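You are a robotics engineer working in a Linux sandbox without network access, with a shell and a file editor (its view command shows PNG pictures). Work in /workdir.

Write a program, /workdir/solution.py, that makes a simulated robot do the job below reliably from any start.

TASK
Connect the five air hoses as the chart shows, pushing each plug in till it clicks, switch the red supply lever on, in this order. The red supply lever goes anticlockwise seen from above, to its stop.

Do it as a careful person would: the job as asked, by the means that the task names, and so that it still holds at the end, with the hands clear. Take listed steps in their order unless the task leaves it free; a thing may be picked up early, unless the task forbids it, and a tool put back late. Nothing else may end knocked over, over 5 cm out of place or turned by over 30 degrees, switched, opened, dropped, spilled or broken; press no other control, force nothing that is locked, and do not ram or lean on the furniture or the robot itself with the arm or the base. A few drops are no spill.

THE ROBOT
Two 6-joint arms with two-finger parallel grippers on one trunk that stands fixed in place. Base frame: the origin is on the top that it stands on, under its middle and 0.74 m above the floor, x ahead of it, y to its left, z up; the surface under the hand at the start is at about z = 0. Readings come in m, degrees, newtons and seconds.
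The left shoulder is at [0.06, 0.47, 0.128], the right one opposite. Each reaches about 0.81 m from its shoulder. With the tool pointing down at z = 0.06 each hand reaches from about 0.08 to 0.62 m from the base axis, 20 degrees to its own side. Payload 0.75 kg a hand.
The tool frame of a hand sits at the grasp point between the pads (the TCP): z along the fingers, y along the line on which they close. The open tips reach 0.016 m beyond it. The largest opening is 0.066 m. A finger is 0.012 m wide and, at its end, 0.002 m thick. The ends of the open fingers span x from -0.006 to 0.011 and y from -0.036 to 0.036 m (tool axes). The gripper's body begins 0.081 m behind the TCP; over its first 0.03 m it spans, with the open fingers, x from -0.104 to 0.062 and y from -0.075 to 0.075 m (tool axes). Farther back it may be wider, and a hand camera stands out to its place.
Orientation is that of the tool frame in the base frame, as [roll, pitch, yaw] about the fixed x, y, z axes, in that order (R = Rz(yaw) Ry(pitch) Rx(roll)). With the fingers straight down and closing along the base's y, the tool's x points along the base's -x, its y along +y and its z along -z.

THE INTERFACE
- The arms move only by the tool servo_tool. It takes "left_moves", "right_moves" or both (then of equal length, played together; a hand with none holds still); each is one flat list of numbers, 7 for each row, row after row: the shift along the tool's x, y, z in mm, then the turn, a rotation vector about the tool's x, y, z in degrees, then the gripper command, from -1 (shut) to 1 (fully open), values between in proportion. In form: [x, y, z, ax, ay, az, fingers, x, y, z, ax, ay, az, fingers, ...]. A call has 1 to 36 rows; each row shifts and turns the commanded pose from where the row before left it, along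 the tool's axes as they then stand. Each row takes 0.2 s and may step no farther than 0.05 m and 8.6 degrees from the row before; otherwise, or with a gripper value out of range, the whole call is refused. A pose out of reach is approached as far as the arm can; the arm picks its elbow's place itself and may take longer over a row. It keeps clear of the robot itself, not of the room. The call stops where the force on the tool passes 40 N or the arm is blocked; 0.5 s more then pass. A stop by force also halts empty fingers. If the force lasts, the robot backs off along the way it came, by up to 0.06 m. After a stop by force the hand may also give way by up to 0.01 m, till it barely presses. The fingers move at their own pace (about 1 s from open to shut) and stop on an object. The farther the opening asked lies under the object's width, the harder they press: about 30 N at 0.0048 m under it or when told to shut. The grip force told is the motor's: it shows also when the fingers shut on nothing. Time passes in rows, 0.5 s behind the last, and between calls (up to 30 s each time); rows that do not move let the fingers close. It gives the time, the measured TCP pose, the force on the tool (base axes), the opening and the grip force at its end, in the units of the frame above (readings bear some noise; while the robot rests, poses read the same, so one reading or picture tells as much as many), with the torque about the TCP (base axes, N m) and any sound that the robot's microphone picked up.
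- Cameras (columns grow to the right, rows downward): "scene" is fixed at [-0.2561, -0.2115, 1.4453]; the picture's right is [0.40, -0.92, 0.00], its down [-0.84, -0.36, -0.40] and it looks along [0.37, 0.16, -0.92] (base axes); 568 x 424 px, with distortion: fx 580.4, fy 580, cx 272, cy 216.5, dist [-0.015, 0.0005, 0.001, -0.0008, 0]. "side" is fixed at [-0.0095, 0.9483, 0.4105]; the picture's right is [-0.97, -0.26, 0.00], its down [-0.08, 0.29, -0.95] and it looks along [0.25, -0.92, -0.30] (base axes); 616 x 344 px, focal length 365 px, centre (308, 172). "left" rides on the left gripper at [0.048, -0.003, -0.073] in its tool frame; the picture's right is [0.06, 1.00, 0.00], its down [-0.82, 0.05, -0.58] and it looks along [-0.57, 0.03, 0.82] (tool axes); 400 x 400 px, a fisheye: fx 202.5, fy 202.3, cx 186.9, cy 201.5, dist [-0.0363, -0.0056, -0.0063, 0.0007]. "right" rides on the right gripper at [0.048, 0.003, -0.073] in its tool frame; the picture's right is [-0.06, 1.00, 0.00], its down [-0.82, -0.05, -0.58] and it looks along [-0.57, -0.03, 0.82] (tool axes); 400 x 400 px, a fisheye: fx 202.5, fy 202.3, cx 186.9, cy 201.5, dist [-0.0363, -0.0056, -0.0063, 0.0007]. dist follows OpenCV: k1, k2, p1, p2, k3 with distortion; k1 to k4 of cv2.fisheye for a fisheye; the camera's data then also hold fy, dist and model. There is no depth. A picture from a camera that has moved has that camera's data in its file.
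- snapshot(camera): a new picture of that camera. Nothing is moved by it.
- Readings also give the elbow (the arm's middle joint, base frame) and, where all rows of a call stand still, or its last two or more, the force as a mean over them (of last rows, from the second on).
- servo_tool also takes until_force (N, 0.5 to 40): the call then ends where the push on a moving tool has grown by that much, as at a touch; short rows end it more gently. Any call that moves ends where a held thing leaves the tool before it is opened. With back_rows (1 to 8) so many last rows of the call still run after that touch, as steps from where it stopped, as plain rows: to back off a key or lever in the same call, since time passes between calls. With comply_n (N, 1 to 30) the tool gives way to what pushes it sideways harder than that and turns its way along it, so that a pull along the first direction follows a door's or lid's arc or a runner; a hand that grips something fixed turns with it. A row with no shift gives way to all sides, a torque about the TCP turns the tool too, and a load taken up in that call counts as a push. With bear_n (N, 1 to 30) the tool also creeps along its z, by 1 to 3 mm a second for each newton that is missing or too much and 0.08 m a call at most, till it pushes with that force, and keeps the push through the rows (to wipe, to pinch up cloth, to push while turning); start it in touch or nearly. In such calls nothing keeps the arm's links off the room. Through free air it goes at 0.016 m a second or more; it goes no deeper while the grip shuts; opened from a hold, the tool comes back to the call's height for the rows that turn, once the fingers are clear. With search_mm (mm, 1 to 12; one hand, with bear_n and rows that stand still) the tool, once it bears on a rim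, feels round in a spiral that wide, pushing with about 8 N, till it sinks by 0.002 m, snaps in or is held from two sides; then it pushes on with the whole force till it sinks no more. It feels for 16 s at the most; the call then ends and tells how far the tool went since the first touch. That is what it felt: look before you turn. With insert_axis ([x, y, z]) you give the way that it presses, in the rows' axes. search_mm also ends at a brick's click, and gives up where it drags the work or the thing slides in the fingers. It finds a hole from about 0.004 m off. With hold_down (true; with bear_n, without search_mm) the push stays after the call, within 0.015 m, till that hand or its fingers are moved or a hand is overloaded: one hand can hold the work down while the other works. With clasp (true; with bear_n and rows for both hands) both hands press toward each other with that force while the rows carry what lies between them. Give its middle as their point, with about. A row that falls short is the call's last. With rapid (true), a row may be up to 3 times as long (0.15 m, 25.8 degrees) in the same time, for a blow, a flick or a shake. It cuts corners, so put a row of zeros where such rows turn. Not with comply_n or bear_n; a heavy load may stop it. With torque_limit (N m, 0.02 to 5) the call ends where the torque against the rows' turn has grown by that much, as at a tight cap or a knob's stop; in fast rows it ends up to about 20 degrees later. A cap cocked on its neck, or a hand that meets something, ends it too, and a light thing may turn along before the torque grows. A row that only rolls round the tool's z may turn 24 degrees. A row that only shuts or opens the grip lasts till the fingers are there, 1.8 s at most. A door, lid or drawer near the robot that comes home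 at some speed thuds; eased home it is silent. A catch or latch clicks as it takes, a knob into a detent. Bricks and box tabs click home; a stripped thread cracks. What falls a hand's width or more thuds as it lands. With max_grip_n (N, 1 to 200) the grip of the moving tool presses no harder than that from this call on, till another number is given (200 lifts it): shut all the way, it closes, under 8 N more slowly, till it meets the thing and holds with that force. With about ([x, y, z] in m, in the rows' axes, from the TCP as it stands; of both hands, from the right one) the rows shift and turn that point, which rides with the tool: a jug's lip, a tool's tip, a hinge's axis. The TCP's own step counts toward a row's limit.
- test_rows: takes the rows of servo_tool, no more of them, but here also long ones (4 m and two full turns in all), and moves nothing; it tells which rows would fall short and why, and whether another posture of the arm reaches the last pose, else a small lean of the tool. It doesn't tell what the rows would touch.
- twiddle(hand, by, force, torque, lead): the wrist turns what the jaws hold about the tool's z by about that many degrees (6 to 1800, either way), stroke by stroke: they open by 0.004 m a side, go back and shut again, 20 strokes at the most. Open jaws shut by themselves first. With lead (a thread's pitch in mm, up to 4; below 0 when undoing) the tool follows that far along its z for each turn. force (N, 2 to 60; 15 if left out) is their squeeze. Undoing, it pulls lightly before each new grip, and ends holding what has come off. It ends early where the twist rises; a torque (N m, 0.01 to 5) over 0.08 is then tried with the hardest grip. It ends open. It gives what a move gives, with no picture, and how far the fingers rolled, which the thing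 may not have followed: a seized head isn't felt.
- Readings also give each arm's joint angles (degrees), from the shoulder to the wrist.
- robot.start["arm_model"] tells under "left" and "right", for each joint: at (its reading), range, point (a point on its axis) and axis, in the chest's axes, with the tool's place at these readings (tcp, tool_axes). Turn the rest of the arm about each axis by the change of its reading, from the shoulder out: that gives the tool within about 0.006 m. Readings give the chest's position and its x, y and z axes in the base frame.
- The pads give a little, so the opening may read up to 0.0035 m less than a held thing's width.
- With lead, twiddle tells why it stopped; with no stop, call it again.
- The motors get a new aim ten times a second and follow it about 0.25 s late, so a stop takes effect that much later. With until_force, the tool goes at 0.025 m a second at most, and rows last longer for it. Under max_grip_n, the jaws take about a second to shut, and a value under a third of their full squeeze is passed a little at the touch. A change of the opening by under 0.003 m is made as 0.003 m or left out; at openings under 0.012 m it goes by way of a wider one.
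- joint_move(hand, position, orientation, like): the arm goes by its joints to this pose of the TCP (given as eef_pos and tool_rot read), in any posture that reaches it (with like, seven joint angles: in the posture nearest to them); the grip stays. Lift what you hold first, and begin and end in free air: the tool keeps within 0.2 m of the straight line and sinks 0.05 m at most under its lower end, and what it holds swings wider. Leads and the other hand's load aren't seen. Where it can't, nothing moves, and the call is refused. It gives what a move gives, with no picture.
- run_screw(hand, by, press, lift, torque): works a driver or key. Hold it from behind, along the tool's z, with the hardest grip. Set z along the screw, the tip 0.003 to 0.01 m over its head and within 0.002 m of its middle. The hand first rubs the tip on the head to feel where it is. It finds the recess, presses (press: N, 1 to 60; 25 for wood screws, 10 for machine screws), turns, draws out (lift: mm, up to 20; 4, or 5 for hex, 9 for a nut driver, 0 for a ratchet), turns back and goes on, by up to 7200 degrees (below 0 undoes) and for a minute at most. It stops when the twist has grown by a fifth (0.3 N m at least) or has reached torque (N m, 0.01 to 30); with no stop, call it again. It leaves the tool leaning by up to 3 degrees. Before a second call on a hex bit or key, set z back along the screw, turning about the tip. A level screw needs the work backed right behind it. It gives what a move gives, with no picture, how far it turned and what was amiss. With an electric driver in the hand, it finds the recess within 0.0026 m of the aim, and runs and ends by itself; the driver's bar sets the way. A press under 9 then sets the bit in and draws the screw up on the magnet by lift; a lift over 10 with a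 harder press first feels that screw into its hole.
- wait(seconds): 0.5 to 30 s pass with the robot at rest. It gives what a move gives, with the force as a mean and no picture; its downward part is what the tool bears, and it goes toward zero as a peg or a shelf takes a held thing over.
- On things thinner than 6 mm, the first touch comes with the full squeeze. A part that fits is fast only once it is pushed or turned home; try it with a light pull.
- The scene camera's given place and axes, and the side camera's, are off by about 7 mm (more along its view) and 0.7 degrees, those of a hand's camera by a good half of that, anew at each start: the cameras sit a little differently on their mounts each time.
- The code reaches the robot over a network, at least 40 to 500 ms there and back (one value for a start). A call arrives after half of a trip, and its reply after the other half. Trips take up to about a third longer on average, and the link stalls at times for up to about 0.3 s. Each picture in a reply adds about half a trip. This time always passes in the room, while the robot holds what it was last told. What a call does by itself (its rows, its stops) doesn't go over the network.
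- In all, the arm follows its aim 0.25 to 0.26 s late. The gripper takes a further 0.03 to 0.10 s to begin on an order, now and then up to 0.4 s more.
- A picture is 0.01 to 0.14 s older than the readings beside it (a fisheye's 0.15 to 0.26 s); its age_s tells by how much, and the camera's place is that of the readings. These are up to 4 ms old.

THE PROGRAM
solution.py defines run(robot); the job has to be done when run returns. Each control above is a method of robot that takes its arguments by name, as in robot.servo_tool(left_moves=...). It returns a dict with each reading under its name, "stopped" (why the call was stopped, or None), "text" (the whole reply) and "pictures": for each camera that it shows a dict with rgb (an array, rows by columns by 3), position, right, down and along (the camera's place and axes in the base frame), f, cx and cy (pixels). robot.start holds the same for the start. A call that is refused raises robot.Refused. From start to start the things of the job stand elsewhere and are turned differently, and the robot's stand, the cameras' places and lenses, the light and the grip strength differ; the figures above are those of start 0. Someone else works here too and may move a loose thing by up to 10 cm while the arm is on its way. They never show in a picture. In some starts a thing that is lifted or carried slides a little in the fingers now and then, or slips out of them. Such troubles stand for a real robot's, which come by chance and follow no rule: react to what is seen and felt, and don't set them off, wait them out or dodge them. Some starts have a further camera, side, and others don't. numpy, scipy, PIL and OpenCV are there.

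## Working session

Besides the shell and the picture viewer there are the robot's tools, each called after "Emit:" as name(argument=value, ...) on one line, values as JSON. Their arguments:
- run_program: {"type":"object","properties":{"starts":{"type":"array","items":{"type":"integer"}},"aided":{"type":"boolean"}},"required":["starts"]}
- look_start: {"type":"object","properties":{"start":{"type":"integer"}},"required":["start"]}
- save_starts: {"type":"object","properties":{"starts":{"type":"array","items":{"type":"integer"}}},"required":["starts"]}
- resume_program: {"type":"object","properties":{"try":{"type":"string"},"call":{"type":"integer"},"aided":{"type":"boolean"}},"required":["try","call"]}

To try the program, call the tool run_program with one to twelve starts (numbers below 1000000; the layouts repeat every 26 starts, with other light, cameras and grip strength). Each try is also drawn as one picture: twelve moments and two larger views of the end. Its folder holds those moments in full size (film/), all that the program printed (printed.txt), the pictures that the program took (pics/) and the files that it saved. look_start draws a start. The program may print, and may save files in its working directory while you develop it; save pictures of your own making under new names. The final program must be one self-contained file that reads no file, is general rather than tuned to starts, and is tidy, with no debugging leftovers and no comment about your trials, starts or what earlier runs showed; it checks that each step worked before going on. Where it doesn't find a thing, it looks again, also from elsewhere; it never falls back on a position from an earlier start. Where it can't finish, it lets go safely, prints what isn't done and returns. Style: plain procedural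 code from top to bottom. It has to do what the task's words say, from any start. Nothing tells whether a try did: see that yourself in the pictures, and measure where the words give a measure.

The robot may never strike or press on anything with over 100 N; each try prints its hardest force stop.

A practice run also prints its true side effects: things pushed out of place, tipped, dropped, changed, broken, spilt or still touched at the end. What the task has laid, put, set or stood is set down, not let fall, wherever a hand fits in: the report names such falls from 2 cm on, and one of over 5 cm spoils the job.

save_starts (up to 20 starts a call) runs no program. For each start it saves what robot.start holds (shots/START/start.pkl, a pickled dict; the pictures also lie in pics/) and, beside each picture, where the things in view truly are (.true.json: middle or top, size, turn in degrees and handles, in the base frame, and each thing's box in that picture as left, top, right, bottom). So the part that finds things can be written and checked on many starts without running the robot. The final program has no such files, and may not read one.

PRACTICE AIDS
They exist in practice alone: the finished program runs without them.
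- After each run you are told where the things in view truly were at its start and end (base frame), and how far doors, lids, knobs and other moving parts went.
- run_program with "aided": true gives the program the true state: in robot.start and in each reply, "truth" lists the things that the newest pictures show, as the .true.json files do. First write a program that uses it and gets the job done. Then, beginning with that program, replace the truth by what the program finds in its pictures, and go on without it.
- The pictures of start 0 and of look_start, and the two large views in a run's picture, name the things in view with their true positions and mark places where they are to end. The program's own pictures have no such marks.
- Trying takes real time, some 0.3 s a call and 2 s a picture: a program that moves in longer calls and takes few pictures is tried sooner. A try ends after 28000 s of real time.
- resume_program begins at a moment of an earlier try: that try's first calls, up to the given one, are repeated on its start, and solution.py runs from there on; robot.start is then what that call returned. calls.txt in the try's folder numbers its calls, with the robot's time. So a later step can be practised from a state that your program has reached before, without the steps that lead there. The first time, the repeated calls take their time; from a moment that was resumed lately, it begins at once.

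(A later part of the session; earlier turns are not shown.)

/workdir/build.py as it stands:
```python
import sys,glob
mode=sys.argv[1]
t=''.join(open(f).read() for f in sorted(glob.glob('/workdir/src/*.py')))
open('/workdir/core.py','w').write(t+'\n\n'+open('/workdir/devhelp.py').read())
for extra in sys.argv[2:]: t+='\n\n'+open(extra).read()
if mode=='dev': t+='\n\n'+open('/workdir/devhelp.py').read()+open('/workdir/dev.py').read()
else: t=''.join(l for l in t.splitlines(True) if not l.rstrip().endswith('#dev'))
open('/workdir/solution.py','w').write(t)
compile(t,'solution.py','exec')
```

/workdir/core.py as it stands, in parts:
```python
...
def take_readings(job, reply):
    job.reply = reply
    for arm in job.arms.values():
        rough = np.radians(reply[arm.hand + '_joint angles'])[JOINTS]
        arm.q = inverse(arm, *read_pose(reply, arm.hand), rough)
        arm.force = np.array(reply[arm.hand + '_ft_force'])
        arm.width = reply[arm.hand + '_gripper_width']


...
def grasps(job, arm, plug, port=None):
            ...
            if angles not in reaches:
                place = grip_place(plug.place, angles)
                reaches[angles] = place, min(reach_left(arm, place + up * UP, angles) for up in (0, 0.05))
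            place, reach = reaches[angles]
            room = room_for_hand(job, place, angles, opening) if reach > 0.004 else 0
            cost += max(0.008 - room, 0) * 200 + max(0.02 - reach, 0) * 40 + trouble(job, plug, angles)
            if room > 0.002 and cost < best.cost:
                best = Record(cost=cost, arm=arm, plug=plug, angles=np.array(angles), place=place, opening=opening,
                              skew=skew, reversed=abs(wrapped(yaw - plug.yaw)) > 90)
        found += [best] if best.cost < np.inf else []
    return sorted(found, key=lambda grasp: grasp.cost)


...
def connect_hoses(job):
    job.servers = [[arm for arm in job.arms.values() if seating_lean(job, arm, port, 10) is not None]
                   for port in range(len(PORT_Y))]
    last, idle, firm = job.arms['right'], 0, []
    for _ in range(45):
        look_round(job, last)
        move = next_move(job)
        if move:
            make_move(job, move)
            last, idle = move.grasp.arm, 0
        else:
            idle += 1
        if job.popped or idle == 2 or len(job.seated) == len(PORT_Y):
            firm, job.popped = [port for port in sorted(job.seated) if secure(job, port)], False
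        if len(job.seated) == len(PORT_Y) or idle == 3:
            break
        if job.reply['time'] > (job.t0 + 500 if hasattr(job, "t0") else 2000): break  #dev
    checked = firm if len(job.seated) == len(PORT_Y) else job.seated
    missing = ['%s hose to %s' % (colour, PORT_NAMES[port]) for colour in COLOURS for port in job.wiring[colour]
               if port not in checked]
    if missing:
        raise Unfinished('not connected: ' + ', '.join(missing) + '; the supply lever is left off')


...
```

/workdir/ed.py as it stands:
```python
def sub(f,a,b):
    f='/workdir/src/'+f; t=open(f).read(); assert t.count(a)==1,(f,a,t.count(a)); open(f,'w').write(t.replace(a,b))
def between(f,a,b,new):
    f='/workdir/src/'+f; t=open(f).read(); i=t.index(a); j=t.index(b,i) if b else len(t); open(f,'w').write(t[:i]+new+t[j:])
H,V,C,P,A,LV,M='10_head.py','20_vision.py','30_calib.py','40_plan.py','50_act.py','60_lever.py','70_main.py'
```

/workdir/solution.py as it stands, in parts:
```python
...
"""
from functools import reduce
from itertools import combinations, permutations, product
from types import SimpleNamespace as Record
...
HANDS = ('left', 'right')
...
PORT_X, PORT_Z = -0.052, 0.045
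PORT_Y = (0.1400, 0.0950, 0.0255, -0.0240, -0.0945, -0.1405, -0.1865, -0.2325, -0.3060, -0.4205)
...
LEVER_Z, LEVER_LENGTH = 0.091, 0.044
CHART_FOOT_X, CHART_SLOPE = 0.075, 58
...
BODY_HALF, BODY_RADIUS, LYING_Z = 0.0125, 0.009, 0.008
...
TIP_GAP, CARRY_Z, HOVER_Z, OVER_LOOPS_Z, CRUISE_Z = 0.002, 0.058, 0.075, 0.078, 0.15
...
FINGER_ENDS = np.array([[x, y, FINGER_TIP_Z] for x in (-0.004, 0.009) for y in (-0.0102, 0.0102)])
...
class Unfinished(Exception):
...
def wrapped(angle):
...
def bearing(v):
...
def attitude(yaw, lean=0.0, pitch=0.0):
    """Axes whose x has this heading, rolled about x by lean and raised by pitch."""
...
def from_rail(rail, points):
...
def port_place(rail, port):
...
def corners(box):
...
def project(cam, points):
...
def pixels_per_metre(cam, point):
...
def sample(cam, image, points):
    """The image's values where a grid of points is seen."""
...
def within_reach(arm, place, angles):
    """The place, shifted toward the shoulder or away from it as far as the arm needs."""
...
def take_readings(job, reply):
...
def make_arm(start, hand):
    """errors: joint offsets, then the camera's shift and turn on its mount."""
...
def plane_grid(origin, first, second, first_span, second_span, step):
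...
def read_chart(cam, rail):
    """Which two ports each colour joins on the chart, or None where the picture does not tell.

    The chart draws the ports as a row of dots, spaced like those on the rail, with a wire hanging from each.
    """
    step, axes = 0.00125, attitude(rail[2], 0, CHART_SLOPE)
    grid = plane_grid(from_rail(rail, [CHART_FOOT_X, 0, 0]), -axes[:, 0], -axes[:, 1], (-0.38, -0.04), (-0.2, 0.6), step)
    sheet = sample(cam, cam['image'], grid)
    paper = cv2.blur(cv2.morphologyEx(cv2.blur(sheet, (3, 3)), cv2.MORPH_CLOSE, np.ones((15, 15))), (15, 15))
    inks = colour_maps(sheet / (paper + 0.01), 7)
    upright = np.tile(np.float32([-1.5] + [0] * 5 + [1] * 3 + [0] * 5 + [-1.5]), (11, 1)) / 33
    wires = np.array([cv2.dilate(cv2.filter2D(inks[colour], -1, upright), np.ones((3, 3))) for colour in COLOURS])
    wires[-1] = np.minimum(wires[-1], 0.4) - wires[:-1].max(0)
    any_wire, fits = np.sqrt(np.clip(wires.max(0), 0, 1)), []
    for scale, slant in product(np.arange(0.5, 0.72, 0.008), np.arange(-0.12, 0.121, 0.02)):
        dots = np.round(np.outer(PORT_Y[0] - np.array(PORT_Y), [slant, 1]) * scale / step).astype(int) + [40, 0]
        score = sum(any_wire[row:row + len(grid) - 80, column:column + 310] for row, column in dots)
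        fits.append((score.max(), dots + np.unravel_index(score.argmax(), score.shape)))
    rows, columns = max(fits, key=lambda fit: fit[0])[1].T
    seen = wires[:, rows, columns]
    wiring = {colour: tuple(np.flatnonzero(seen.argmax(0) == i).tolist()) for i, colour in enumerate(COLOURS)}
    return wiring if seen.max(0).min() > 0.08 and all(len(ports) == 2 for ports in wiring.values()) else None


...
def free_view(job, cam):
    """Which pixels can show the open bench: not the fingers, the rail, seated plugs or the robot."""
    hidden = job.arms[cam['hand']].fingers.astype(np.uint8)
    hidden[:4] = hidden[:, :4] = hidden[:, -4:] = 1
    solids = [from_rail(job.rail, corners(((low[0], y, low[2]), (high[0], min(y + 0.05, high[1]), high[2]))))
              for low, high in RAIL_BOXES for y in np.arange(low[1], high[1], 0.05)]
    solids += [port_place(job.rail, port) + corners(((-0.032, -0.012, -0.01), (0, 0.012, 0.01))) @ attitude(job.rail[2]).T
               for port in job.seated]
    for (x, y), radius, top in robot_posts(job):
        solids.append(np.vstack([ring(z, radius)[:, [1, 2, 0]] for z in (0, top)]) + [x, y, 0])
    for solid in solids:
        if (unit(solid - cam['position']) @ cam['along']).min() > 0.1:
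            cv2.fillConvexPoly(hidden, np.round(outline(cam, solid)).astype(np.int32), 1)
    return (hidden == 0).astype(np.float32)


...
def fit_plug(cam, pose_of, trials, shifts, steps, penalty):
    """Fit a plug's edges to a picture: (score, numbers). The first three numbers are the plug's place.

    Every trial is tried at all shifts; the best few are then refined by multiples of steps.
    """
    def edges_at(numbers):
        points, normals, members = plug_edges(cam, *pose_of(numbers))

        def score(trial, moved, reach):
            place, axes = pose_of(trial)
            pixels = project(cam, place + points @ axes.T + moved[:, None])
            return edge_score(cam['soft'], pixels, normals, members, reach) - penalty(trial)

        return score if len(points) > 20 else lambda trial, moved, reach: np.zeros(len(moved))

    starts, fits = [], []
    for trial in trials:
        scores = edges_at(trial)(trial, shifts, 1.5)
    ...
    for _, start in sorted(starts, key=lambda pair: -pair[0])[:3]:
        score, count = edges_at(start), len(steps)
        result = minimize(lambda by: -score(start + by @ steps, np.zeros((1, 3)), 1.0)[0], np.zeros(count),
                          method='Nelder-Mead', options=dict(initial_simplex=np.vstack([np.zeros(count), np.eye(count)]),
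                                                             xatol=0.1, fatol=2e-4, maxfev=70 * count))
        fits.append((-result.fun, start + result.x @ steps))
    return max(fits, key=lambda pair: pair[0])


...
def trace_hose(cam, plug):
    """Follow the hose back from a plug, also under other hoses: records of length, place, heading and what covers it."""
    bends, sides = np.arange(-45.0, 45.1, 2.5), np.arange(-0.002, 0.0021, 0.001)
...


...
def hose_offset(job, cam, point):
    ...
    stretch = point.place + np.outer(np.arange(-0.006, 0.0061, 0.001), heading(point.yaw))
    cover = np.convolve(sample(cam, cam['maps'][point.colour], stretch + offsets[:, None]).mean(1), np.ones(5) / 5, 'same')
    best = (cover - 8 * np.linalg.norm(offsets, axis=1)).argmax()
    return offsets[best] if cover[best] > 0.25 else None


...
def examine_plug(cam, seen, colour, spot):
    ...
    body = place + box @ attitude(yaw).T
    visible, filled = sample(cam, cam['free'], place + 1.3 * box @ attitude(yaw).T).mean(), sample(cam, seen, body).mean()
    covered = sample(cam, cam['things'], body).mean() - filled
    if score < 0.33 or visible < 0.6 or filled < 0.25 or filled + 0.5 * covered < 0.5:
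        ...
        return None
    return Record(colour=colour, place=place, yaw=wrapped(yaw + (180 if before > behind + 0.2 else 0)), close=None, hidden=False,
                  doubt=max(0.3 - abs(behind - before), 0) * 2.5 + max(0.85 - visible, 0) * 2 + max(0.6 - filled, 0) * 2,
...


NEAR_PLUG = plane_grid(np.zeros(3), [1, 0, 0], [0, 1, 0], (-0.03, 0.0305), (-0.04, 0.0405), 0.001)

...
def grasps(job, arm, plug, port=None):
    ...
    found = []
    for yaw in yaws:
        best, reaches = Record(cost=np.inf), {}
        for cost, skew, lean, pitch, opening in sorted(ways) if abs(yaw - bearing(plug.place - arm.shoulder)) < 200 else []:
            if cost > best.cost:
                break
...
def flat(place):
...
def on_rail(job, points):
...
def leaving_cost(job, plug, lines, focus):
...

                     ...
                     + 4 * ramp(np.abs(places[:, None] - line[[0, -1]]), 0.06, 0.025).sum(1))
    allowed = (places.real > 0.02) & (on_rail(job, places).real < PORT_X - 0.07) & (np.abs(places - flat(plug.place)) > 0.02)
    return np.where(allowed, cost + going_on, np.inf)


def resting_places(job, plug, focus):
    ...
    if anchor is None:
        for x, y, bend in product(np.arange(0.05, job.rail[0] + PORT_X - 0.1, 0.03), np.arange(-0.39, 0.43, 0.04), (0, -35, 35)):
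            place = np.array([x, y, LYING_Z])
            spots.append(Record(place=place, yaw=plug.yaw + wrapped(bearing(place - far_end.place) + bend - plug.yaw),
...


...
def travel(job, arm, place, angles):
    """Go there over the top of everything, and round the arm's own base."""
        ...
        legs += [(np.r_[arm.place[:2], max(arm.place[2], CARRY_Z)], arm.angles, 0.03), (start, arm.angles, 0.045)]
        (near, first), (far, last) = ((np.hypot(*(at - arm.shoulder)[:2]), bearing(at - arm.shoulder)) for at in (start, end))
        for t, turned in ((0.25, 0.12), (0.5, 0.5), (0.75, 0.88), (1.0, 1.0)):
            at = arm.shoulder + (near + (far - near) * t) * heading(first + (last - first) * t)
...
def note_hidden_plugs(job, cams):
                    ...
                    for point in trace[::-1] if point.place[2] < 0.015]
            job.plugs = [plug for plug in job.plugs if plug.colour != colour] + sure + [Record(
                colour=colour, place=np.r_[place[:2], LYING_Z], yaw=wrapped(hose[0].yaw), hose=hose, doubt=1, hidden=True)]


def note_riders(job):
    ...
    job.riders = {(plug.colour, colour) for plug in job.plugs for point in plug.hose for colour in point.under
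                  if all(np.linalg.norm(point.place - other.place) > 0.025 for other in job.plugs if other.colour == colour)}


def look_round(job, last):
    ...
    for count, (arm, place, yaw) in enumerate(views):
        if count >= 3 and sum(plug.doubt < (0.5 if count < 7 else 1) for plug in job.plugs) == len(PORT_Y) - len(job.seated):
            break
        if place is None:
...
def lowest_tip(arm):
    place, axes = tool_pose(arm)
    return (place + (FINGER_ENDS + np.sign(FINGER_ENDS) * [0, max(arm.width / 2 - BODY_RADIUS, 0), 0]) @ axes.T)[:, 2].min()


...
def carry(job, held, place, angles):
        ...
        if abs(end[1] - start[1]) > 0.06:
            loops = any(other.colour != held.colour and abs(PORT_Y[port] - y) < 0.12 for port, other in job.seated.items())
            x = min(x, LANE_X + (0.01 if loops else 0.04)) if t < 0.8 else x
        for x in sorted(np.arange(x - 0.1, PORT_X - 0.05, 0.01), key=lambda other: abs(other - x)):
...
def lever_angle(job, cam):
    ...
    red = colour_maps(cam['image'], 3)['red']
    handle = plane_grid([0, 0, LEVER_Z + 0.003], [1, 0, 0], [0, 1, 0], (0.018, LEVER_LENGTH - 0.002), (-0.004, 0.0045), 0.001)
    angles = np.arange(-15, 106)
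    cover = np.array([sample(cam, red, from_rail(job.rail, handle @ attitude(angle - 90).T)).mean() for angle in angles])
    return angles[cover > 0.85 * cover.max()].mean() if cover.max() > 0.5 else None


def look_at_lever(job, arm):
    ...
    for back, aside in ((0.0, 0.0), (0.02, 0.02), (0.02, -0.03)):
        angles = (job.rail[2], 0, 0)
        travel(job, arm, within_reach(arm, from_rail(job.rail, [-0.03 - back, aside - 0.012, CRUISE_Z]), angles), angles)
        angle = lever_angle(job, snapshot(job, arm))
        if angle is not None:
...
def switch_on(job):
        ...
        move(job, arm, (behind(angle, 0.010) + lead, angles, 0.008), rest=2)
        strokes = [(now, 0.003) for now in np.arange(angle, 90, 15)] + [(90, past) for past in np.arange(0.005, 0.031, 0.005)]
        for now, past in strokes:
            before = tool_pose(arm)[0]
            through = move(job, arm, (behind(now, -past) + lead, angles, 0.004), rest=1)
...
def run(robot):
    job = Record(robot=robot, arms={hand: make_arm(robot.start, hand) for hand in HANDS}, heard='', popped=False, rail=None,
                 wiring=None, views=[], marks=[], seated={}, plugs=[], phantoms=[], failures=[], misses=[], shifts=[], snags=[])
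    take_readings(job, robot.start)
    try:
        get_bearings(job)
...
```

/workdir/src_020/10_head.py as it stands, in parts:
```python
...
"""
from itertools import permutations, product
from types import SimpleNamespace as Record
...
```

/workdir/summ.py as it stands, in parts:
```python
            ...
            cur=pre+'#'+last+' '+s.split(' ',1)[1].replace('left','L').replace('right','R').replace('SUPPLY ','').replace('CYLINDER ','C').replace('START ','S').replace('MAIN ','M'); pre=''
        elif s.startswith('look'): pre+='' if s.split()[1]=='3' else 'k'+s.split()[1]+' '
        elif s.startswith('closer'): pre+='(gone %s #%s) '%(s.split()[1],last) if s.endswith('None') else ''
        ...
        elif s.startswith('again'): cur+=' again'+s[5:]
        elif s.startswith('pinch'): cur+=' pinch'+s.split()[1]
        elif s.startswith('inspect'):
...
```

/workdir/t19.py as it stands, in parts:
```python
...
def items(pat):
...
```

```bash
cd /workdir; cp -r src src_023b; cat > e.py <<'EOF'
from ed import *
sub(V,'''    grid = plane_grid(from_rail(rail, [CHART_FOOT_X, 0, 0]), -axes[:, 0], -axes[:, 1], (-0.38, -0.04), (-0.2, 0.6), step)
''','''    foot = from_rail(rail, [CHART_FOOT_X, 0, 0])
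    grid = plane_grid(foot, -axes[:, 0], -axes[:, 1], (-0.38, -0.04), (-0.2, 0.6), step)
''')
sub(V,'''    solids += [port_place(job.rail, port) + corners(((-0.032, -0.012, -0.01), (0, 0.012, 0.01))) @ attitude(job.rail[2]).T
               for port in job.seated]
''','''    seated_plug = corners(((-0.032, -0.012, -0.01), (0, 0.012, 0.01))) @ attitude(job.rail[2]).T
    solids += [port_place(job.rail, port) + seated_plug for port in job.seated]
''')
sub(V,'''        result = minimize(lambda by: -score(start + by @ steps, np.zeros((1, 3)), 1.0)[0], np.zeros(count),
                          method='Nelder-Mead', options=dict(initial_simplex=np.vstack([np.zeros(count), np.eye(count)]),
                                                             xatol=0.1, fatol=2e-4, maxfev=70 * count))
''','''        simplex = np.vstack([np.zeros(count), np.eye(count)])
        options = dict(initial_simplex=simplex, xatol=0.1, fatol=2e-4, maxfev=70 * count)
        result = minimize(lambda by: -score(start + by @ steps, np.zeros((1, 3)), 1.0)[0], simplex[0],
                          method='Nelder-Mead', options=options)
''')
sub(V,'''"""Follow the hose back from a plug, also under other hoses: records of length, place, heading and what covers it."""''','''"""Follow the hose back from a plug, also under others: records of length, place, heading and what covers it."""''')
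sub(V,'''    cover = np.convolve(sample(cam, cam['maps'][point.colour], stretch + offsets[:, None]).mean(1), np.ones(5) / 5, 'same')
''','''    seen = sample(cam, cam['maps'][point.colour], stretch + offsets[:, None])
    cover = np.convolve(seen.mean(1), np.ones(5) / 5, 'same')
''')
sub(V,'''    visible, filled = sample(cam, cam['free'], place + 1.3 * box @ attitude(yaw).T).mean(), sample(cam, seen, body).mean()
''','''    visible, filled = sample(cam, cam['free'], place + 1.3 * (body - place)).mean(), sample(cam, seen, body).mean()
''')
between(V,'''    return Record(colour=colour, place=place, yaw=wrapped(yaw + (180''','''NEAR_PLUG = ''','''    doubt = max(0.3 - abs(behind - before), 0) * 2.5 + max(0.85 - visible, 0) * 2 + max(0.6 - filled, 0) * 2
    return Record(colour=colour, place=place, yaw=wrapped(yaw + (180 if before > behind + 0.2 else 0)), doubt=doubt,
                  dark=2, score=score, filled=filled, behind=behind, before=before,  #dev
                  pixel=project(cam, place), sharpness=pixels_per_metre(cam, place) * filled * visible ** 2,
                  plain=visible > 0.95 and filled > 0.8 and behind > before + 0.3, close=None, hidden=False)


''')
sub(P,'''    for yaw in yaws:
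        best, reaches = Record(cost=np.inf), {}
        for cost, skew, lean, pitch, opening in sorted(ways) if abs(yaw - bearing(plug.place - arm.shoulder)) < 200 else []:
''','''    for yaw in [yaw for yaw in yaws if abs(yaw - bearing(plug.place - arm.shoulder)) < 200]:
        best, reaches = Record(cost=np.inf), {}
        for cost, skew, lean, pitch, opening in sorted(ways):
''')
sub(P,'''    allowed = (places.real > 0.02) & (on_rail(job, places).real < PORT_X - 0.07) & (np.abs(places - flat(plug.place)) > 0.02)
    return np.where(allowed, cost + going_on, np.inf)''','''    in_the_open = (places.real > 0.02) & (on_rail(job, places).real < PORT_X - 0.07)
    return np.where(in_the_open & (np.abs(places - flat(plug.place)) > 0.02), cost + going_on, np.inf)''')
sub(P,'''        for x, y, bend in product(np.arange(0.05, job.rail[0] + PORT_X - 0.1, 0.03), np.arange(-0.39, 0.43, 0.04), (0, -35, 35)):
''','''        ahead, across = np.arange(0.05, job.rail[0] + PORT_X - 0.1, 0.03), np.arange(-0.39, 0.43, 0.04)
        for x, y, bend in product(ahead, across, (0, -35, 35)):
''')
sub(A,'''        (near, first), (far, last) = ((np.hypot(*(at - arm.shoulder)[:2]), bearing(at - arm.shoulder)) for at in (start, end))
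''','''        near, far = (np.hypot(*(at - arm.shoulder)[:2]) for at in (start, end))
        first, last = (bearing(at - arm.shoulder) for at in (start, end))
''')
sub(A,'''            job.plugs = [plug for plug in job.plugs if plug.colour != colour] + sure + [Record(
                colour=colour, place=np.r_[place[:2], LYING_Z], yaw=wrapped(hose[0].yaw), hose=hose, doubt=1, hidden=True)]
''','''            guess = Record(colour=colour, place=np.r_[place[:2], LYING_Z], yaw=wrapped(hose[0].yaw), hose=hose,
                           doubt=1, hidden=True)
            job.plugs = [plug for plug in job.plugs if plug.colour != colour] + sure + [guess]
''')
sub(A,'''                  if all(np.linalg.norm(point.place - other.place) > 0.025 for other in job.plugs if other.colour == colour)}
''','''                  if all(other.colour != colour or np.linalg.norm(point.place - other.place) > 0.025
                         for other in job.plugs)}
''')
sub(A,'''        if count >= 3 and sum(plug.doubt < (0.5 if count < 7 else 1) for plug in job.plugs) == len(PORT_Y) - len(job.seated):
''','''        found = sum(plug.doubt < (0.5 if count < 7 else 1) for plug in job.plugs)
        if count >= 3 and found + len(job.seated) == len(PORT_Y):
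''')
sub(A,'''    return (place + (FINGER_ENDS + np.sign(FINGER_ENDS) * [0, max(arm.width / 2 - BODY_RADIUS, 0), 0]) @ axes.T)[:, 2].min()
''','''    ends = FINGER_ENDS + np.sign(FINGER_ENDS) * [0, max(arm.width / 2 - BODY_RADIUS, 0), 0]
    return (place + ends @ axes.T)[:, 2].min()
''')
sub(A,'''            loops = any(other.colour != held.colour and abs(PORT_Y[port] - y) < 0.12 for port, other in job.seated.items())
''','''            loops = any(job.seated[port].colour != held.colour for port in job.seated if abs(PORT_Y[port] - y) < 0.12)
''')
sub(LV,'''    handle = plane_grid([0, 0, LEVER_Z + 0.003], [1, 0, 0], [0, 1, 0], (0.018, LEVER_LENGTH - 0.002), (-0.004, 0.0045), 0.001)
    angles = np.arange(-15, 106)
    cover = np.array([sample(cam, red, from_rail(job.rail, handle @ attitude(angle - 90).T)).mean() for angle in angles])
''','''    handle = plane_grid([0, 0, LEVER_Z + 0.003], [1, 0, 0], [0, 1, 0],
                        (0.018, LEVER_LENGTH - 0.002), (-0.004, 0.0045), 0.001)
    angles = np.arange(-15, 106)
    handles = [from_rail(job.rail, handle @ attitude(angle - 90).T) for angle in angles]
    cover = np.array([sample(cam, red, points).mean() for points in handles])
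''')
sub(LV,'''        angles = (job.rail[2], 0, 0)
        travel(job, arm, within_reach(arm, from_rail(job.rail, [-0.03 - back, aside - 0.012, CRUISE_Z]), angles), angles)
''','''        place, angles = from_rail(job.rail, [-0.03 - back, aside - 0.012, CRUISE_Z]), (job.rail[2], 0, 0)
        travel(job, arm, within_reach(arm, place, angles), angles)
''')
sub(LV,'''        strokes = [(now, 0.003) for now in np.arange(angle, 90, 15)] + [(90, past) for past in np.arange(0.005, 0.031, 0.005)]
''','''        strokes = [(now, 0.003) for now in np.arange(angle, 90, 15)]
        strokes += [(90, past) for past in np.arange(0.005, 0.031, 0.005)]
''')
between(M,'''    job = Record(robot=robot''','''    take_readings(job, robot.start)''','''    job = Record(robot=robot, arms={hand: make_arm(robot.start, hand) for hand in HANDS}, heard='', popped=False,
                 rail=None, wiring=None, views=[], marks=[], seated={}, plugs=[],
                 phantoms=[], failures=[], misses=[], shifts=[], snags=[])
''')
sub(H,'''from functools import reduce
from itertools import combinations, permutations, product''','''from itertools import permutations, product''')
EOF
python3 e.py; python3 build.py final; awk 'length>120' solution.py | wc -l; python3 - <<'EOF'
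import ast,re,collections
t=open('/workdir/solution.py').read(); T=ast.parse(t)
names=collections.Counter(n.id for n in ast.walk(T) if isinstance(n,ast.Name) and isinstance(n.ctx,ast.Load))
top=[]
for n in T.body:
    if isinstance(n,(ast.FunctionDef,ast.ClassDef)): top.append(n.name)
    elif isinstance(n,ast.Assign): top+= [x.id for x in ast.walk(n) if isinstance(x,ast.Name) and isinstance(x.ctx,ast.Store)]
    elif isinstance(n,(ast.Import,ast.ImportFrom)): top+=[a.asname or a.name for a in n.names]
print('unused top',[x for x in top if not names[x]])
import builtins
for f in [n for n in T.body if isinstance(n,ast.FunctionDef)]:
    st={x.id for x in ast.walk(f) if isinstance(x,ast.Name) and isinstance(x.ctx,ast.Store)}|{a.arg for x in ast.walk(f) if isinstance(x,ast.arguments) for a in x.args+([x.vararg] if x.vararg else [])+([x.kwarg] if x.kwarg else [])}|{x.name for x in ast.walk(f) if isinstance(x,(ast.FunctionDef,ast.ExceptHandler))}
    ld={x.id for x in ast.walk(f) if isinstance(x,ast.Name) and isinstance(x.ctx,ast.Load)}
    u=st-ld-{'_',f.name,None}; und=ld-st-set(top)-set(dir(builtins))
    if u or und: print(f.name,'unused',u,'undefined',und)
at=collections.Counter(n.attr for n in ast.walk(T) if isinstance(n,ast.Attribute) and isinstance(n.ctx,ast.Load))
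kw={k.arg for n in ast.walk(T) if isinstance(n,ast.Call) and getattr(n.func,'id','')=='Record' for k in n.keywords}|{n.attr for n in ast.walk(T) if isinstance(n,ast.Attribute) and isinstance(n.ctx,ast.Store)}
print('unused fields',[k for k in kw if k and not at[k]]); print(len(t.splitlines()))
EOF
```

```text
0
unused top ['run']
move unused set() undefined {'rest'}
unused fields ['skew', 'force']
1988
```

```bash
cd /workdir; cat > e.py <<'EOF'
from ed import *
sub(H,'''        arm.force = np.array(reply[arm.hand + '_ft_force'])
''','''        arm.force = np.array(reply[arm.hand + '_ft_force'])  #dev
''')
sub(P,'''skew=skew, reversed=''','''reversed=''')
sub(M,'''job.t0 + 500 if hasattr(job, "t0") else 2000''','''2600''')
EOF
python3 e.py; python3 build.py dev; timeout 500 python3 psim.py 0 3 14 2>&1 | tail -4 | cut -c1-200; sed -i "s/elif s.startswith('pinch')/elif s.startswith('hose '): cur+=' off'+''.join(s.split()[1:])\n        elif s.startswith('pinch')/; s/elif s.startswith('look'): pre+=/elif s.startswith('look'): pre+=''.join('%s>%s '%(b[:3],a[:3]) for a,b in re.findall(r\"'(\\\\w+)', '(\\\\w+)'\",s)); pre+=/" summ.py; python3 summ.py 023_start50 | head -4; rm -f runs/02[01]_start*/log.pkl
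```

```text
  File "/workdir/core.py", line 1378, in moves_for
    kinds = [] if plug.hidden else [(seatings, lifting), (shiftings, lifting + shifting)]
                  ^^^^^^^^^^^
AttributeError: 'types.SimpleNamespace' object has no attribute 'hidden'
== 023_start50

#49 R black .26 -.39 -85 . 10 .5 5.9 -> CB h63(10) P(23,18!)
#89 R black .23 -.01 58 . 10 .0 15.5 -> 'TUG' .18 -.07 -.08 -.13 pinch2.8
```

Emit:
run_program(starts=[40,66,78,45,48,44,34,55,76], aided=true)

```text
start 40: the program ran to its end; ended at 1177 s after 763 calls; force stops 0; side effects: none; picture: runs/024_start40/film.png
truly, at the start (base frame, m): green air hose middle [0.298, 0.225, 0.003]; green hose plug middle [0.304, 0.408, 0.008], turned 93.0 degrees; green hose plug middle [0.291, 0.043, 0.008], turned 36.0 degrees; blue air hose middle [0.256, -0.259, 0.003]; blue hose plug middle [0.309, -0.083, 0.008], turned -139.0 degrees; blue hose plug middle [0.197, -0.433, 0.008], turned -112.0 degrees; yellow air hose middle [0.171, 0.126, 0.003]; yellow hose plug middle [0.163, 0.309, 0.008], turned 37.0 degrees; yellow hose plug middle [0.18, -0.057, 0.008], turned 51.0 degrees; red air hose middle [0.245, 0.235, 0.003]; red hose plug middle [0.258, 0.417, 0.008], turned 55.0 degrees; red hose plug middle [0.232, 0.052, 0.008], turned 40.0 degrees; black air hose middle [0.233, -0.172, 0.005]; black hose plug middle [0.193, 0.006, 0.008], turned -175.0 degrees; black hose plug middle [0.27, -0.351, 0.008], turned 65.0 degrees; red supply lever middle [0.419, 0.155, 0.09], turned to 0.0 degrees (shut 0.0, open 90.0)
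truly, at the end (base frame, m): green air hose middle [0.263, 0.233, 0.024]; green hose plug middle [0.362, 0.264, 0.045], turned -106.0 degrees; green hose plug middle [0.362, 0.194, 0.045], turned 10.0 degrees; blue air hose middle [0.265, 0.094, 0.025]; blue hose plug middle [0.359, 0.144, 0.045], turned 93.0 degrees; blue hose plug middle [0.362, 0.027, 0.045], turned 88.0 degrees; yellow air hose middle [0.329, 0.189, 0.046]; yellow hose plug middle [0.362, 0.309, 0.045], turned -91.0 degrees; yellow hose plug middle [0.362, 0.074, 0.045], turned 74.0 degrees; red air hose middle [0.266, -0.077, 0.027]; red hose plug middle [0.361, -0.019, 0.045], turned -98.0 degrees; red hose plug middle [0.362, -0.139, 0.045], turned 88.0 degrees; black air hose middle [0.273, -0.156, 0.029]; black hose plug middle [0.362, -0.066, 0.045], turned 96.0 degrees; black hose plug middle [0.362, -0.253, 0.045], turned -154.0 degrees; red supply lever middle [0.419, 0.155, 0.09], turned to 0.0 degrees (shut 0.0, open 90.0)
truly, parts that move: red supply lever turns from 0 (shut) to 90 (open) degrees: 0 at the start, 0 to 0 on the way, 0 at the end
seated 9 notseated 0 stops 7 | Not done: not connected: blue hose to SUPPLY P2; the supply lever is left off | cpu 136 wall 2110 rss 292

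start 66: the program ran to its end; ended at 1054 s after 657 calls; force stops 0; side effects: none; picture: runs/024_start66/film.png
truly, at the start (base frame, m): green air hose middle [0.298, 0.225, 0.003]; green hose plug middle [0.304, 0.408, 0.008], turned 93.0 degrees; green hose plug middle [0.291, 0.043, 0.008], turned 36.0 degrees; blue air hose middle [0.256, -0.259, 0.003]; blue hose plug middle [0.309, -0.083, 0.008], turned -139.0 degrees; blue hose plug middle [0.197, -0.433, 0.008], turned -112.0 degrees; yellow air hose middle [0.171, 0.126, 0.003]; yellow hose plug middle [0.163, 0.309, 0.008], turned 37.0 degrees; yellow hose plug middle [0.18, -0.057, 0.008], turned 51.0 degrees; red air hose middle [0.245, 0.235, 0.003]; red hose plug middle [0.258, 0.417, 0.008], turned 55.0 degrees; red hose plug middle [0.232, 0.052, 0.008], turned 40.0 degrees; black air hose middle [0.233, -0.172, 0.005]; black hose plug middle [0.193, 0.006, 0.008], turned -175.0 degrees; black hose plug middle [0.27, -0.351, 0.008], turned 65.0 degrees; red supply lever middle [0.419, 0.155, 0.09], turned to 0.0 degrees (shut 0.0, open 90.0)
truly, at the end (base frame, m): green air hose middle [0.263, 0.233, 0.024]; green hose plug middle [0.362, 0.264, 0.045], turned 142.0 degrees; green hose plug middle [0.362, 0.194, 0.045], turned -74.0 degrees; blue air hose middle [0.265, 0.086, 0.025]; blue hose plug middle [0.362, 0.144, 0.045], turned -96.0 degrees; blue hose plug middle [0.362, 0.027, 0.045], turned -91.0 degrees; yellow air hose middle [0.284, 0.194, 0.034]; yellow hose plug middle [0.362, 0.309, 0.045], turned -118.0 degrees; yellow hose plug middle [0.362, 0.074, 0.045], turned -16.0 degrees; red air hose middle [0.265, -0.074, 0.027]; red hose plug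 middle [0.362, -0.019, 0.045], turned 94.0 degrees; red hose plug middle [0.362, -0.139, 0.045], turned -94.0 degrees; black air hose middle [0.273, -0.158, 0.031]; black hose plug middle [0.362, -0.066, 0.045], turned -90.0 degrees; black hose plug middle [0.362, -0.253, 0.045], turned -90.0 degrees; red supply lever middle [0.433, 0.169, 0.09], turned to 90.0 degrees (shut 0.0, open 90.0)
truly, parts that move: red supply lever turns from 0 (shut) to 90 (open) degrees: 0 at the start, 0 to 90 on the way, 90 at the end
seated 10 notseated 0 stops 3 | All five hoses are connected and the supply is on. | cpu 127 wall 1860 rss 284

start 78: the program ran to its end; ended at 1690 s after 968 calls; force stops 1, the hardest at 50 N; side effects: none; picture: runs/024_start78/film.png
truly, at the start (base frame, m): green air hose middle [0.302, 0.149, 0.003]; green hose plug middle [0.281, 0.33, 0.008], turned 100.0 degrees; green hose plug middle [0.316, -0.033, 0.008], turned -90.0 degrees; blue air hose middle [0.259, -0.111, 0.007]; blue hose plug middle [0.277, 0.071, 0.008], turned 177.0 degrees; blue hose plug middle [0.215, -0.289, 0.008], turned -14.0 degrees; yellow air hose middle [0.125, 0.202, 0.003]; yellow hose plug middle [0.167, 0.38, 0.008], turned 33.0 degrees; yellow hose plug middle [0.083, 0.023, 0.008], turned 47.0 degrees; red air hose middle [0.266, 0.301, 0.003]; red hose plug middle [0.271, 0.484, 0.008], turned 57.0 degrees; red hose plug middle [0.261, 0.119, 0.008], turned 42.0 degrees; black air hose middle [0.265, -0.135, 0.003]; black hose plug middle [0.25, 0.046, 0.008], turned 128.0 degrees; black hose plug middle [0.284, -0.315, 0.008], turned 79.0 degrees; red supply lever middle [0.419, 0.155, 0.09], turned to 0.0 degrees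 (shut 0.0, open 90.0)
truly, at the end (base frame, m): green air hose middle [0.267, 0.236, 0.024]; green hose plug middle [0.362, 0.264, 0.045], turned 96.0 degrees; green hose plug middle [0.361, 0.194, 0.045], turned 68.0 degrees; blue air hose middle [0.269, 0.063, 0.031]; blue hose plug middle [0.361, 0.144, 0.045], turned 92.0 degrees; blue hose plug middle [0.362, 0.027, 0.045], turned 90.0 degrees; yellow air hose middle [0.283, 0.184, 0.039]; yellow hose plug middle [0.362, 0.309, 0.045], turned 91.0 degrees; yellow hose plug middle [0.361, 0.074, 0.045], turned -90.0 degrees; red air hose middle [0.267, -0.079, 0.024]; red hose plug middle [0.362, -0.019, 0.045], turned -91.0 degrees; red hose plug middle [0.361, -0.139, 0.045], turned -90.0 degrees; black air hose middle [0.274, -0.156, 0.026]; black hose plug middle [0.362, -0.066, 0.045], turned 90.0 degrees; black hose plug middle [0.362, -0.253, 0.045], turned -92.0 degrees; red supply lever middle [0.433, 0.169, 0.09], turned to 90.0 degrees (shut 0.0, open 90.0)
truly, parts that move: red supply lever turns from 0 (shut) to 90 (open) degrees: 0 at the start, 0 to 90 on the way, 90 at the end
seated 11 notseated 3 stops 4 | All five hoses are connected and the supply is on. | cpu 162 wall 2898 rss 350

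start 45: the program ran to its end; ended at 1026 s after 643 calls; force stops 0; side effects: none; picture: runs/024_start45/film.png
truly, at the start (base frame, m): green air hose middle [0.312, 0.216, 0.003]; green hose plug middle [0.293, 0.398, 0.008], turned 101.0 degrees; green hose plug middle [0.33, 0.034, 0.008], turned 44.0 degrees; blue air hose middle [0.228, -0.296, 0.005]; blue hose plug middle [0.247, -0.114, 0.008], turned 33.0 degrees; blue hose plug middle [0.231, -0.479, 0.008], turned 180.0 degrees; yellow air hose middle [0.219, 0.309, 0.005]; yellow hose plug middle [0.268, 0.485, 0.008], turned 107.0 degrees; yellow hose plug middle [0.169, 0.134, 0.008], turned 38.0 degrees; red air hose middle [0.223, 0.23, 0.003]; red hose plug middle [0.202, 0.411, 0.008], turned 80.0 degrees; red hose plug middle [0.243, 0.049, 0.008], turned 60.0 degrees; black air hose middle [0.228, -0.238, 0.003]; black hose plug middle [0.174, -0.065, 0.008], turned 108.0 degrees; black hose plug middle [0.276, -0.413, 0.008], turned 80.0 degrees; red supply lever middle [0.419, 0.155, 0.09], turned to 0.0 degrees (shut 0.0, open 90.0)
truly, at the end (base frame, m): green air hose middle [0.263, 0.233, 0.024]; green hose plug middle [0.362, 0.264, 0.045], turned -135.0 degrees; green hose plug middle [0.362, 0.194, 0.045], turned -90.0 degrees; blue air hose middle [0.266, 0.092, 0.025]; blue hose plug middle [0.362, 0.144, 0.045], turned -110.0 degrees; blue hose plug middle [0.362, 0.027, 0.045], turned 75.0 degrees; yellow air hose middle [0.284, 0.194, 0.035]; yellow hose plug middle [0.362, 0.309, 0.045], turned -68.0 degrees; yellow hose plug middle [0.362, 0.074, 0.045], turned 87.0 degrees; red air hose middle [0.265, -0.074, 0.028]; red hose plug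 middle [0.362, -0.019, 0.045], turned 89.0 degrees; red hose plug middle [0.362, -0.139, 0.045], turned -75.0 degrees; black air hose middle [0.273, -0.155, 0.028]; black hose plug middle [0.362, -0.066, 0.045], turned 94.0 degrees; black hose plug middle [0.362, -0.253, 0.045], turned 3.0 degrees; red supply lever middle [0.433, 0.169, 0.09], turned to 90.0 degrees (shut 0.0, open 90.0)
truly, parts that move: red supply lever turns from 0 (shut) to 90 (open) degrees: 0 at the start, 0 to 90 on the way, 90 at the end
seated 10 notseated 0 stops 1 | All five hoses are connected and the supply is on. | cpu 102 wall 1644 rss 296

start 48: the program ran to its end; ended at 1308 s after 773 calls; force stops 0; side effects: none; picture: runs/024_start48/film.png
truly, at the start (base frame, m): green air hose middle [0.318, 0.248, 0.003]; green hose plug middle [0.307, 0.431, 0.008], turned 105.0 degrees; green hose plug middle [0.33, 0.066, 0.008], turned 42.0 degrees; blue air hose middle [0.161, -0.233, 0.003]; blue hose plug middle [0.121, -0.054, 0.008], turned 80.0 degrees; blue hose plug middle [0.201, -0.411, 0.008], turned 50.0 degrees; yellow air hose middle [0.216, 0.197, 0.004]; yellow hose plug middle [0.158, 0.371, 0.008], turned 148.0 degrees; yellow hose plug middle [0.275, 0.024, 0.008], turned 109.0 degrees; red air hose middle [0.272, 0.171, 0.003]; red hose plug middle [0.329, 0.345, 0.008], turned 71.0 degrees; red hose plug middle [0.215, -0.003, 0.008], turned -9.0 degrees; black air hose middle [0.305, -0.217, 0.003]; black hose plug middle [0.34, -0.037, 0.008], turned 84.0 degrees; black hose plug middle [0.27, -0.396, 0.008], turned 27.0 degrees; red supply lever middle [0.419, 0.155, 0.09], turned to 0.0 degrees (shut 0.0, open 90.0)
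truly, at the end (base frame, m): green air hose middle [0.263, 0.234, 0.025]; green hose plug middle [0.362, 0.264, 0.045], turned -97.0 degrees; green hose plug middle [0.362, 0.194, 0.045], turned 82.0 degrees; blue air hose middle [0.265, 0.083, 0.024]; blue hose plug middle [0.362, 0.144, 0.045], turned -84.0 degrees; blue hose plug middle [0.362, 0.027, 0.045], turned 90.0 degrees; yellow air hose middle [0.284, 0.194, 0.035]; yellow hose plug middle [0.362, 0.309, 0.045], turned 91.0 degrees; yellow hose plug middle [0.362, 0.074, 0.045], turned 87.0 degrees; red air hose middle [0.265, -0.074, 0.026]; red hose plug middle [0.362, -0.019, 0.045], turned 89.0 degrees; red hose plug middle [0.362, -0.139, 0.045], turned 89.0 degrees; black air hose middle [0.273, -0.155, 0.028]; black hose plug middle [0.362, -0.066, 0.045], turned -91.0 degrees; black hose plug middle [0.362, -0.253, 0.045], turned 79.0 degrees; red supply lever middle [0.433, 0.169, 0.09], turned to 90.0 degrees (shut 0.0, open 90.0)
truly, parts that move: red supply lever turns from 0 (shut) to 90 (open) degrees: 0 at the start, 0 to 90 on the way, 90 at the end
seated 10 notseated 1 stops 3 | All five hoses are connected and the supply is on. | cpu 115 wall 2151 rss 316

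start 44: the program ran to its end; ended at 1324 s after 679 calls; force stops 0; side effects: none; picture: runs/024_start44/film.png
truly, at the start (base frame, m): green air hose middle [0.307, 0.167, 0.003]; green hose plug middle [0.296, 0.35, 0.008], turned 98.0 degrees; green hose plug middle [0.318, -0.016, 0.008], turned 41.0 degrees; blue air hose middle [0.275, -0.361, 0.003]; blue hose plug middle [0.222, -0.186, 0.008], turned -37.0 degrees; blue hose plug middle [0.33, -0.536, 0.008], turned 5.0 degrees; yellow air hose middle [0.174, 0.094, 0.003]; yellow hose plug middle [0.13, 0.269, 0.008], turned 102.0 degrees; yellow hose plug middle [0.208, -0.082, 0.008], turned 129.0 degrees; red air hose middle [0.195, 0.111, 0.005]; red hose plug middle [0.206, 0.291, 0.008], turned 44.0 degrees; red hose plug middle [0.144, -0.064, 0.008], turned 36.0 degrees; black air hose middle [0.275, -0.199, 0.003]; black hose plug middle [0.255, -0.018, 0.008], turned 168.0 degrees; black hose plug middle [0.305, -0.38, 0.008], turned 6.0 degrees; red supply lever middle [0.419, 0.105, 0.09], turned to 0.0 degrees (shut 0.0, open 90.0)
truly, at the end (base frame, m): green air hose middle [0.263, 0.184, 0.025]; green hose plug middle [0.362, 0.214, 0.045], turned 90.0 degrees; green hose plug middle [0.362, 0.144, 0.045], turned 90.0 degrees; blue air hose middle [0.264, 0.043, 0.031]; blue hose plug middle [0.362, 0.094, 0.045], turned -89.0 degrees; blue hose plug middle [0.362, -0.023, 0.045], turned 77.0 degrees; yellow air hose middle [0.284, 0.144, 0.036]; yellow hose plug middle [0.362, 0.259, 0.045], turned -125.0 degrees; yellow hose plug middle [0.362, 0.024, 0.045], turned 96.0 degrees; red air hose middle [0.265, -0.124, 0.028]; red hose plug middle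 [0.362, -0.069, 0.045], turned 91.0 degrees; red hose plug middle [0.362, -0.189, 0.045], turned 89.0 degrees; black air hose middle [0.273, -0.206, 0.029]; black hose plug middle [0.362, -0.116, 0.045], turned 90.0 degrees; black hose plug middle [0.362, -0.303, 0.045], turned 172.0 degrees; red supply lever middle [0.433, 0.119, 0.09], turned to 90.0 degrees (shut 0.0, open 90.0)
truly, parts that move: red supply lever turns from 0 (shut) to 90 (open) degrees: 0 at the start, 0 to 90 on the way, 90 at the end
seated 10 notseated 0 stops 5 | All five hoses are connected and the supply is on. | cpu 111 wall 2067 rss 290

start 34: the program ran to its end; ended at 1361 s after 665 calls; force stops 0; side effects: none; picture: runs/024_start34/film.png
truly, at the start (base frame, m): green air hose middle [0.296, 0.268, 0.003]; green hose plug middle [0.285, 0.451, 0.008], turned 113.0 degrees; green hose plug middle [0.306, 0.085, 0.008], turned 37.0 degrees; blue air hose middle [0.157, -0.121, 0.003]; blue hose plug middle [0.111, 0.056, 0.008], turned 86.0 degrees; blue hose plug middle [0.204, -0.297, 0.008], turned 61.0 degrees; yellow air hose middle [0.132, 0.098, 0.003]; yellow hose plug middle [0.107, 0.278, 0.008], turned 38.0 degrees; yellow hose plug middle [0.189, -0.075, 0.008], turned 57.0 degrees; red air hose middle [0.273, 0.113, 0.004]; red hose plug middle [0.326, 0.288, 0.008], turned 72.0 degrees; red hose plug middle [0.221, -0.062, 0.008], turned 120.0 degrees; black air hose middle [0.299, -0.23, 0.003]; black hose plug middle [0.278, -0.048, 0.008], turned 102.0 degrees; black hose plug middle [0.32, -0.412, 0.008], turned 44.0 degrees; red supply lever middle [0.419, 0.155, 0.09], turned to 0.0 degrees (shut 0.0, open 90.0)
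truly, at the end (base frame, m): green air hose middle [0.263, 0.235, 0.024]; green hose plug middle [0.362, 0.264, 0.045], turned -125.0 degrees; green hose plug middle [0.362, 0.194, 0.045], turned 88.0 degrees; blue air hose middle [0.265, 0.092, 0.026]; blue hose plug middle [0.362, 0.144, 0.045], turned 90.0 degrees; blue hose plug middle [0.362, 0.027, 0.045], turned 89.0 degrees; yellow air hose middle [0.284, 0.193, 0.035]; yellow hose plug middle [0.362, 0.309, 0.045], turned -88.0 degrees; yellow hose plug middle [0.362, 0.074, 0.045], turned -90.0 degrees; red air hose middle [0.265, -0.074, 0.026]; red hose plug middle [0.362, -0.019, 0.045], turned 91.0 degrees; red hose plug middle [0.362, -0.139, 0.045], turned 76.0 degrees; black air hose middle [0.273, -0.155, 0.028]; black hose plug middle [0.362, -0.066, 0.045], turned 92.0 degrees; black hose plug middle [0.362, -0.253, 0.045], turned -162.0 degrees; red supply lever middle [0.433, 0.169, 0.09], turned to 90.0 degrees (shut 0.0, open 90.0)
truly, parts that move: red supply lever turns from 0 (shut) to 90 (open) degrees: 0 at the start, 0 to 90 on the way, 90 at the end
seated 10 notseated 0 stops 1 | All five hoses are connected and the supply is on. | cpu 110 wall 1976 rss 294

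start 55: the program ran to its end; ended at 2488 s after 1278 calls; force stops 0; side effects: none; picture: runs/024_start55/film.png
truly, at the start (base frame, m): green air hose middle [0.271, 0.136, 0.003]; green hose plug middle [0.253, 0.318, 0.008], turned 107.0 degrees; green hose plug middle [0.28, -0.046, 0.008], turned 48.0 degrees; blue air hose middle [0.285, -0.288, 0.003]; blue hose plug middle [0.26, -0.107, 0.008], turned 75.0 degrees; blue hose plug middle [0.31, -0.469, 0.008], turned 45.0 degrees; yellow air hose middle [0.133, 0.109, 0.003]; yellow hose plug middle [0.113, 0.289, 0.008], turned 140.0 degrees; yellow hose plug middle [0.202, -0.058, 0.008], turned -156.0 degrees; red air hose middle [0.274, 0.296, 0.003]; red hose plug middle [0.256, 0.478, 0.008], turned 62.0 degrees; red hose plug middle [0.291, 0.114, 0.008], turned 41.0 degrees; black air hose middle [0.146, -0.182, 0.009]; black hose plug middle [0.223, -0.02, 0.009], turned 58.0 degrees; black hose plug middle [0.107, -0.36, 0.008], turned -3.0 degrees; red supply lever middle [0.369, 0.105, 0.09], turned to 0.0 degrees (shut 0.0, open 90.0)
truly, at the end (base frame, m): green air hose middle [0.213, 0.182, 0.024]; green hose plug middle [0.312, 0.214, 0.045], turned -110.0 degrees; green hose plug middle [0.312, 0.144, 0.045], turned 83.0 degrees; blue air hose middle [0.214, 0.04, 0.03]; blue hose plug middle [0.312, -0.023, 0.045], turned 91.0 degrees; blue hose plug middle [0.312, 0.094, 0.045], turned -79.0 degrees; yellow air hose middle [0.234, 0.145, 0.034]; yellow hose plug middle [0.312, 0.259, 0.045], turned -111.0 degrees; yellow hose plug middle [0.312, 0.024, 0.045], turned 90.0 degrees; red air hose middle [0.217, -0.125, 0.023]; red hose plug middle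 [0.312, -0.069, 0.045], turned 100.0 degrees; red hose plug middle [0.312, -0.189, 0.045], turned -88.0 degrees; black air hose middle [0.223, -0.205, 0.027]; black hose plug middle [0.312, -0.116, 0.045], turned -91.0 degrees; black hose plug middle [0.312, -0.303, 0.045], turned -75.0 degrees; red supply lever middle [0.383, 0.119, 0.09], turned to 90.0 degrees (shut 0.0, open 90.0)
truly, parts that move: red supply lever turns from 0 (shut) to 90 (open) degrees: 0 at the start, 0 to 90 on the way, 90 at the end
seated 10 notseated 1 stops 2 | All five hoses are connected and the supply is on. | cpu 220 wall 3613 rss 454

start 76: the program ran to its end; ended at 1777 s after 994 calls; force stops 0; side effects: none; picture: runs/024_start76/film.png
truly, at the start (base frame, m): green air hose middle [0.263, 0.155, 0.003]; green hose plug middle [0.257, 0.338, 0.008], turned 98.0 degrees; green hose plug middle [0.269, -0.028, 0.008], turned 39.0 degrees; blue air hose middle [0.068, -0.105, 0.003]; blue hose plug middle [0.095, 0.076, 0.008], turned 58.0 degrees; blue hose plug middle [0.041, -0.286, 0.008], turned 28.0 degrees; yellow air hose middle [0.19, 0.145, 0.004]; yellow hose plug middle [0.21, 0.327, 0.008], turned 84.0 degrees; yellow hose plug middle [0.175, -0.037, 0.008], turned -14.0 degrees; red air hose middle [0.202, 0.282, 0.003]; red hose plug middle [0.208, 0.465, 0.008], turned -135.0 degrees; red hose plug middle [0.197, 0.1, 0.008], turned -8.0 degrees; black air hose middle [0.249, -0.223, 0.003]; black hose plug middle [0.23, -0.041, 0.008], turned 101.0 degrees; black hose plug middle [0.267, -0.405, 0.008], turned 43.0 degrees; red supply lever middle [0.369, 0.155, 0.09], turned to 0.0 degrees (shut 0.0, open 90.0)
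truly, at the end (base frame, m): green air hose middle [0.251, 0.214, 0.071]; green hose plug middle [0.312, 0.194, 0.045], turned -90.0 degrees; green hose plug middle [0.311, 0.264, 0.045], turned 93.0 degrees; blue air hose middle [0.215, 0.091, 0.028]; blue hose plug middle [0.312, 0.144, 0.045], turned 90.0 degrees; blue hose plug middle [0.312, 0.027, 0.045], turned 90.0 degrees; yellow air hose middle [0.167, 0.324, 0.02]; yellow hose plug middle [0.12, 0.388, 0.009], turned 57.0 degrees; yellow hose plug middle [0.312, 0.309, 0.045], turned 91.0 degrees; red air hose middle [0.27, -0.12, 0.039]; red hose plug middle [0.312, -0.019, 0.045], turned -90.0 degrees; red hose plug middle [0.312, -0.139, 0.045], turned -91.0 degrees; black air hose middle [0.254, -0.164, 0.026]; black hose plug middle [0.312, -0.066, 0.045], turned 104.0 degrees; black hose plug middle [0.312, -0.253, 0.045], turned -73.0 degrees; red supply lever middle [0.369, 0.155, 0.09], turned to 0.0 degrees (shut 0.0, open 90.0)
truly, parts that move: red supply lever turns from 0 (shut) to 90 (open) degrees: 0 at the start, 0 to 0 on the way, 0 at the end
seated 9 notseated 0 stops 4 | Not done: not connected: yellow hose to MAIN 14; the supply lever is left off | cpu 168 wall 3245 rss 396
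```

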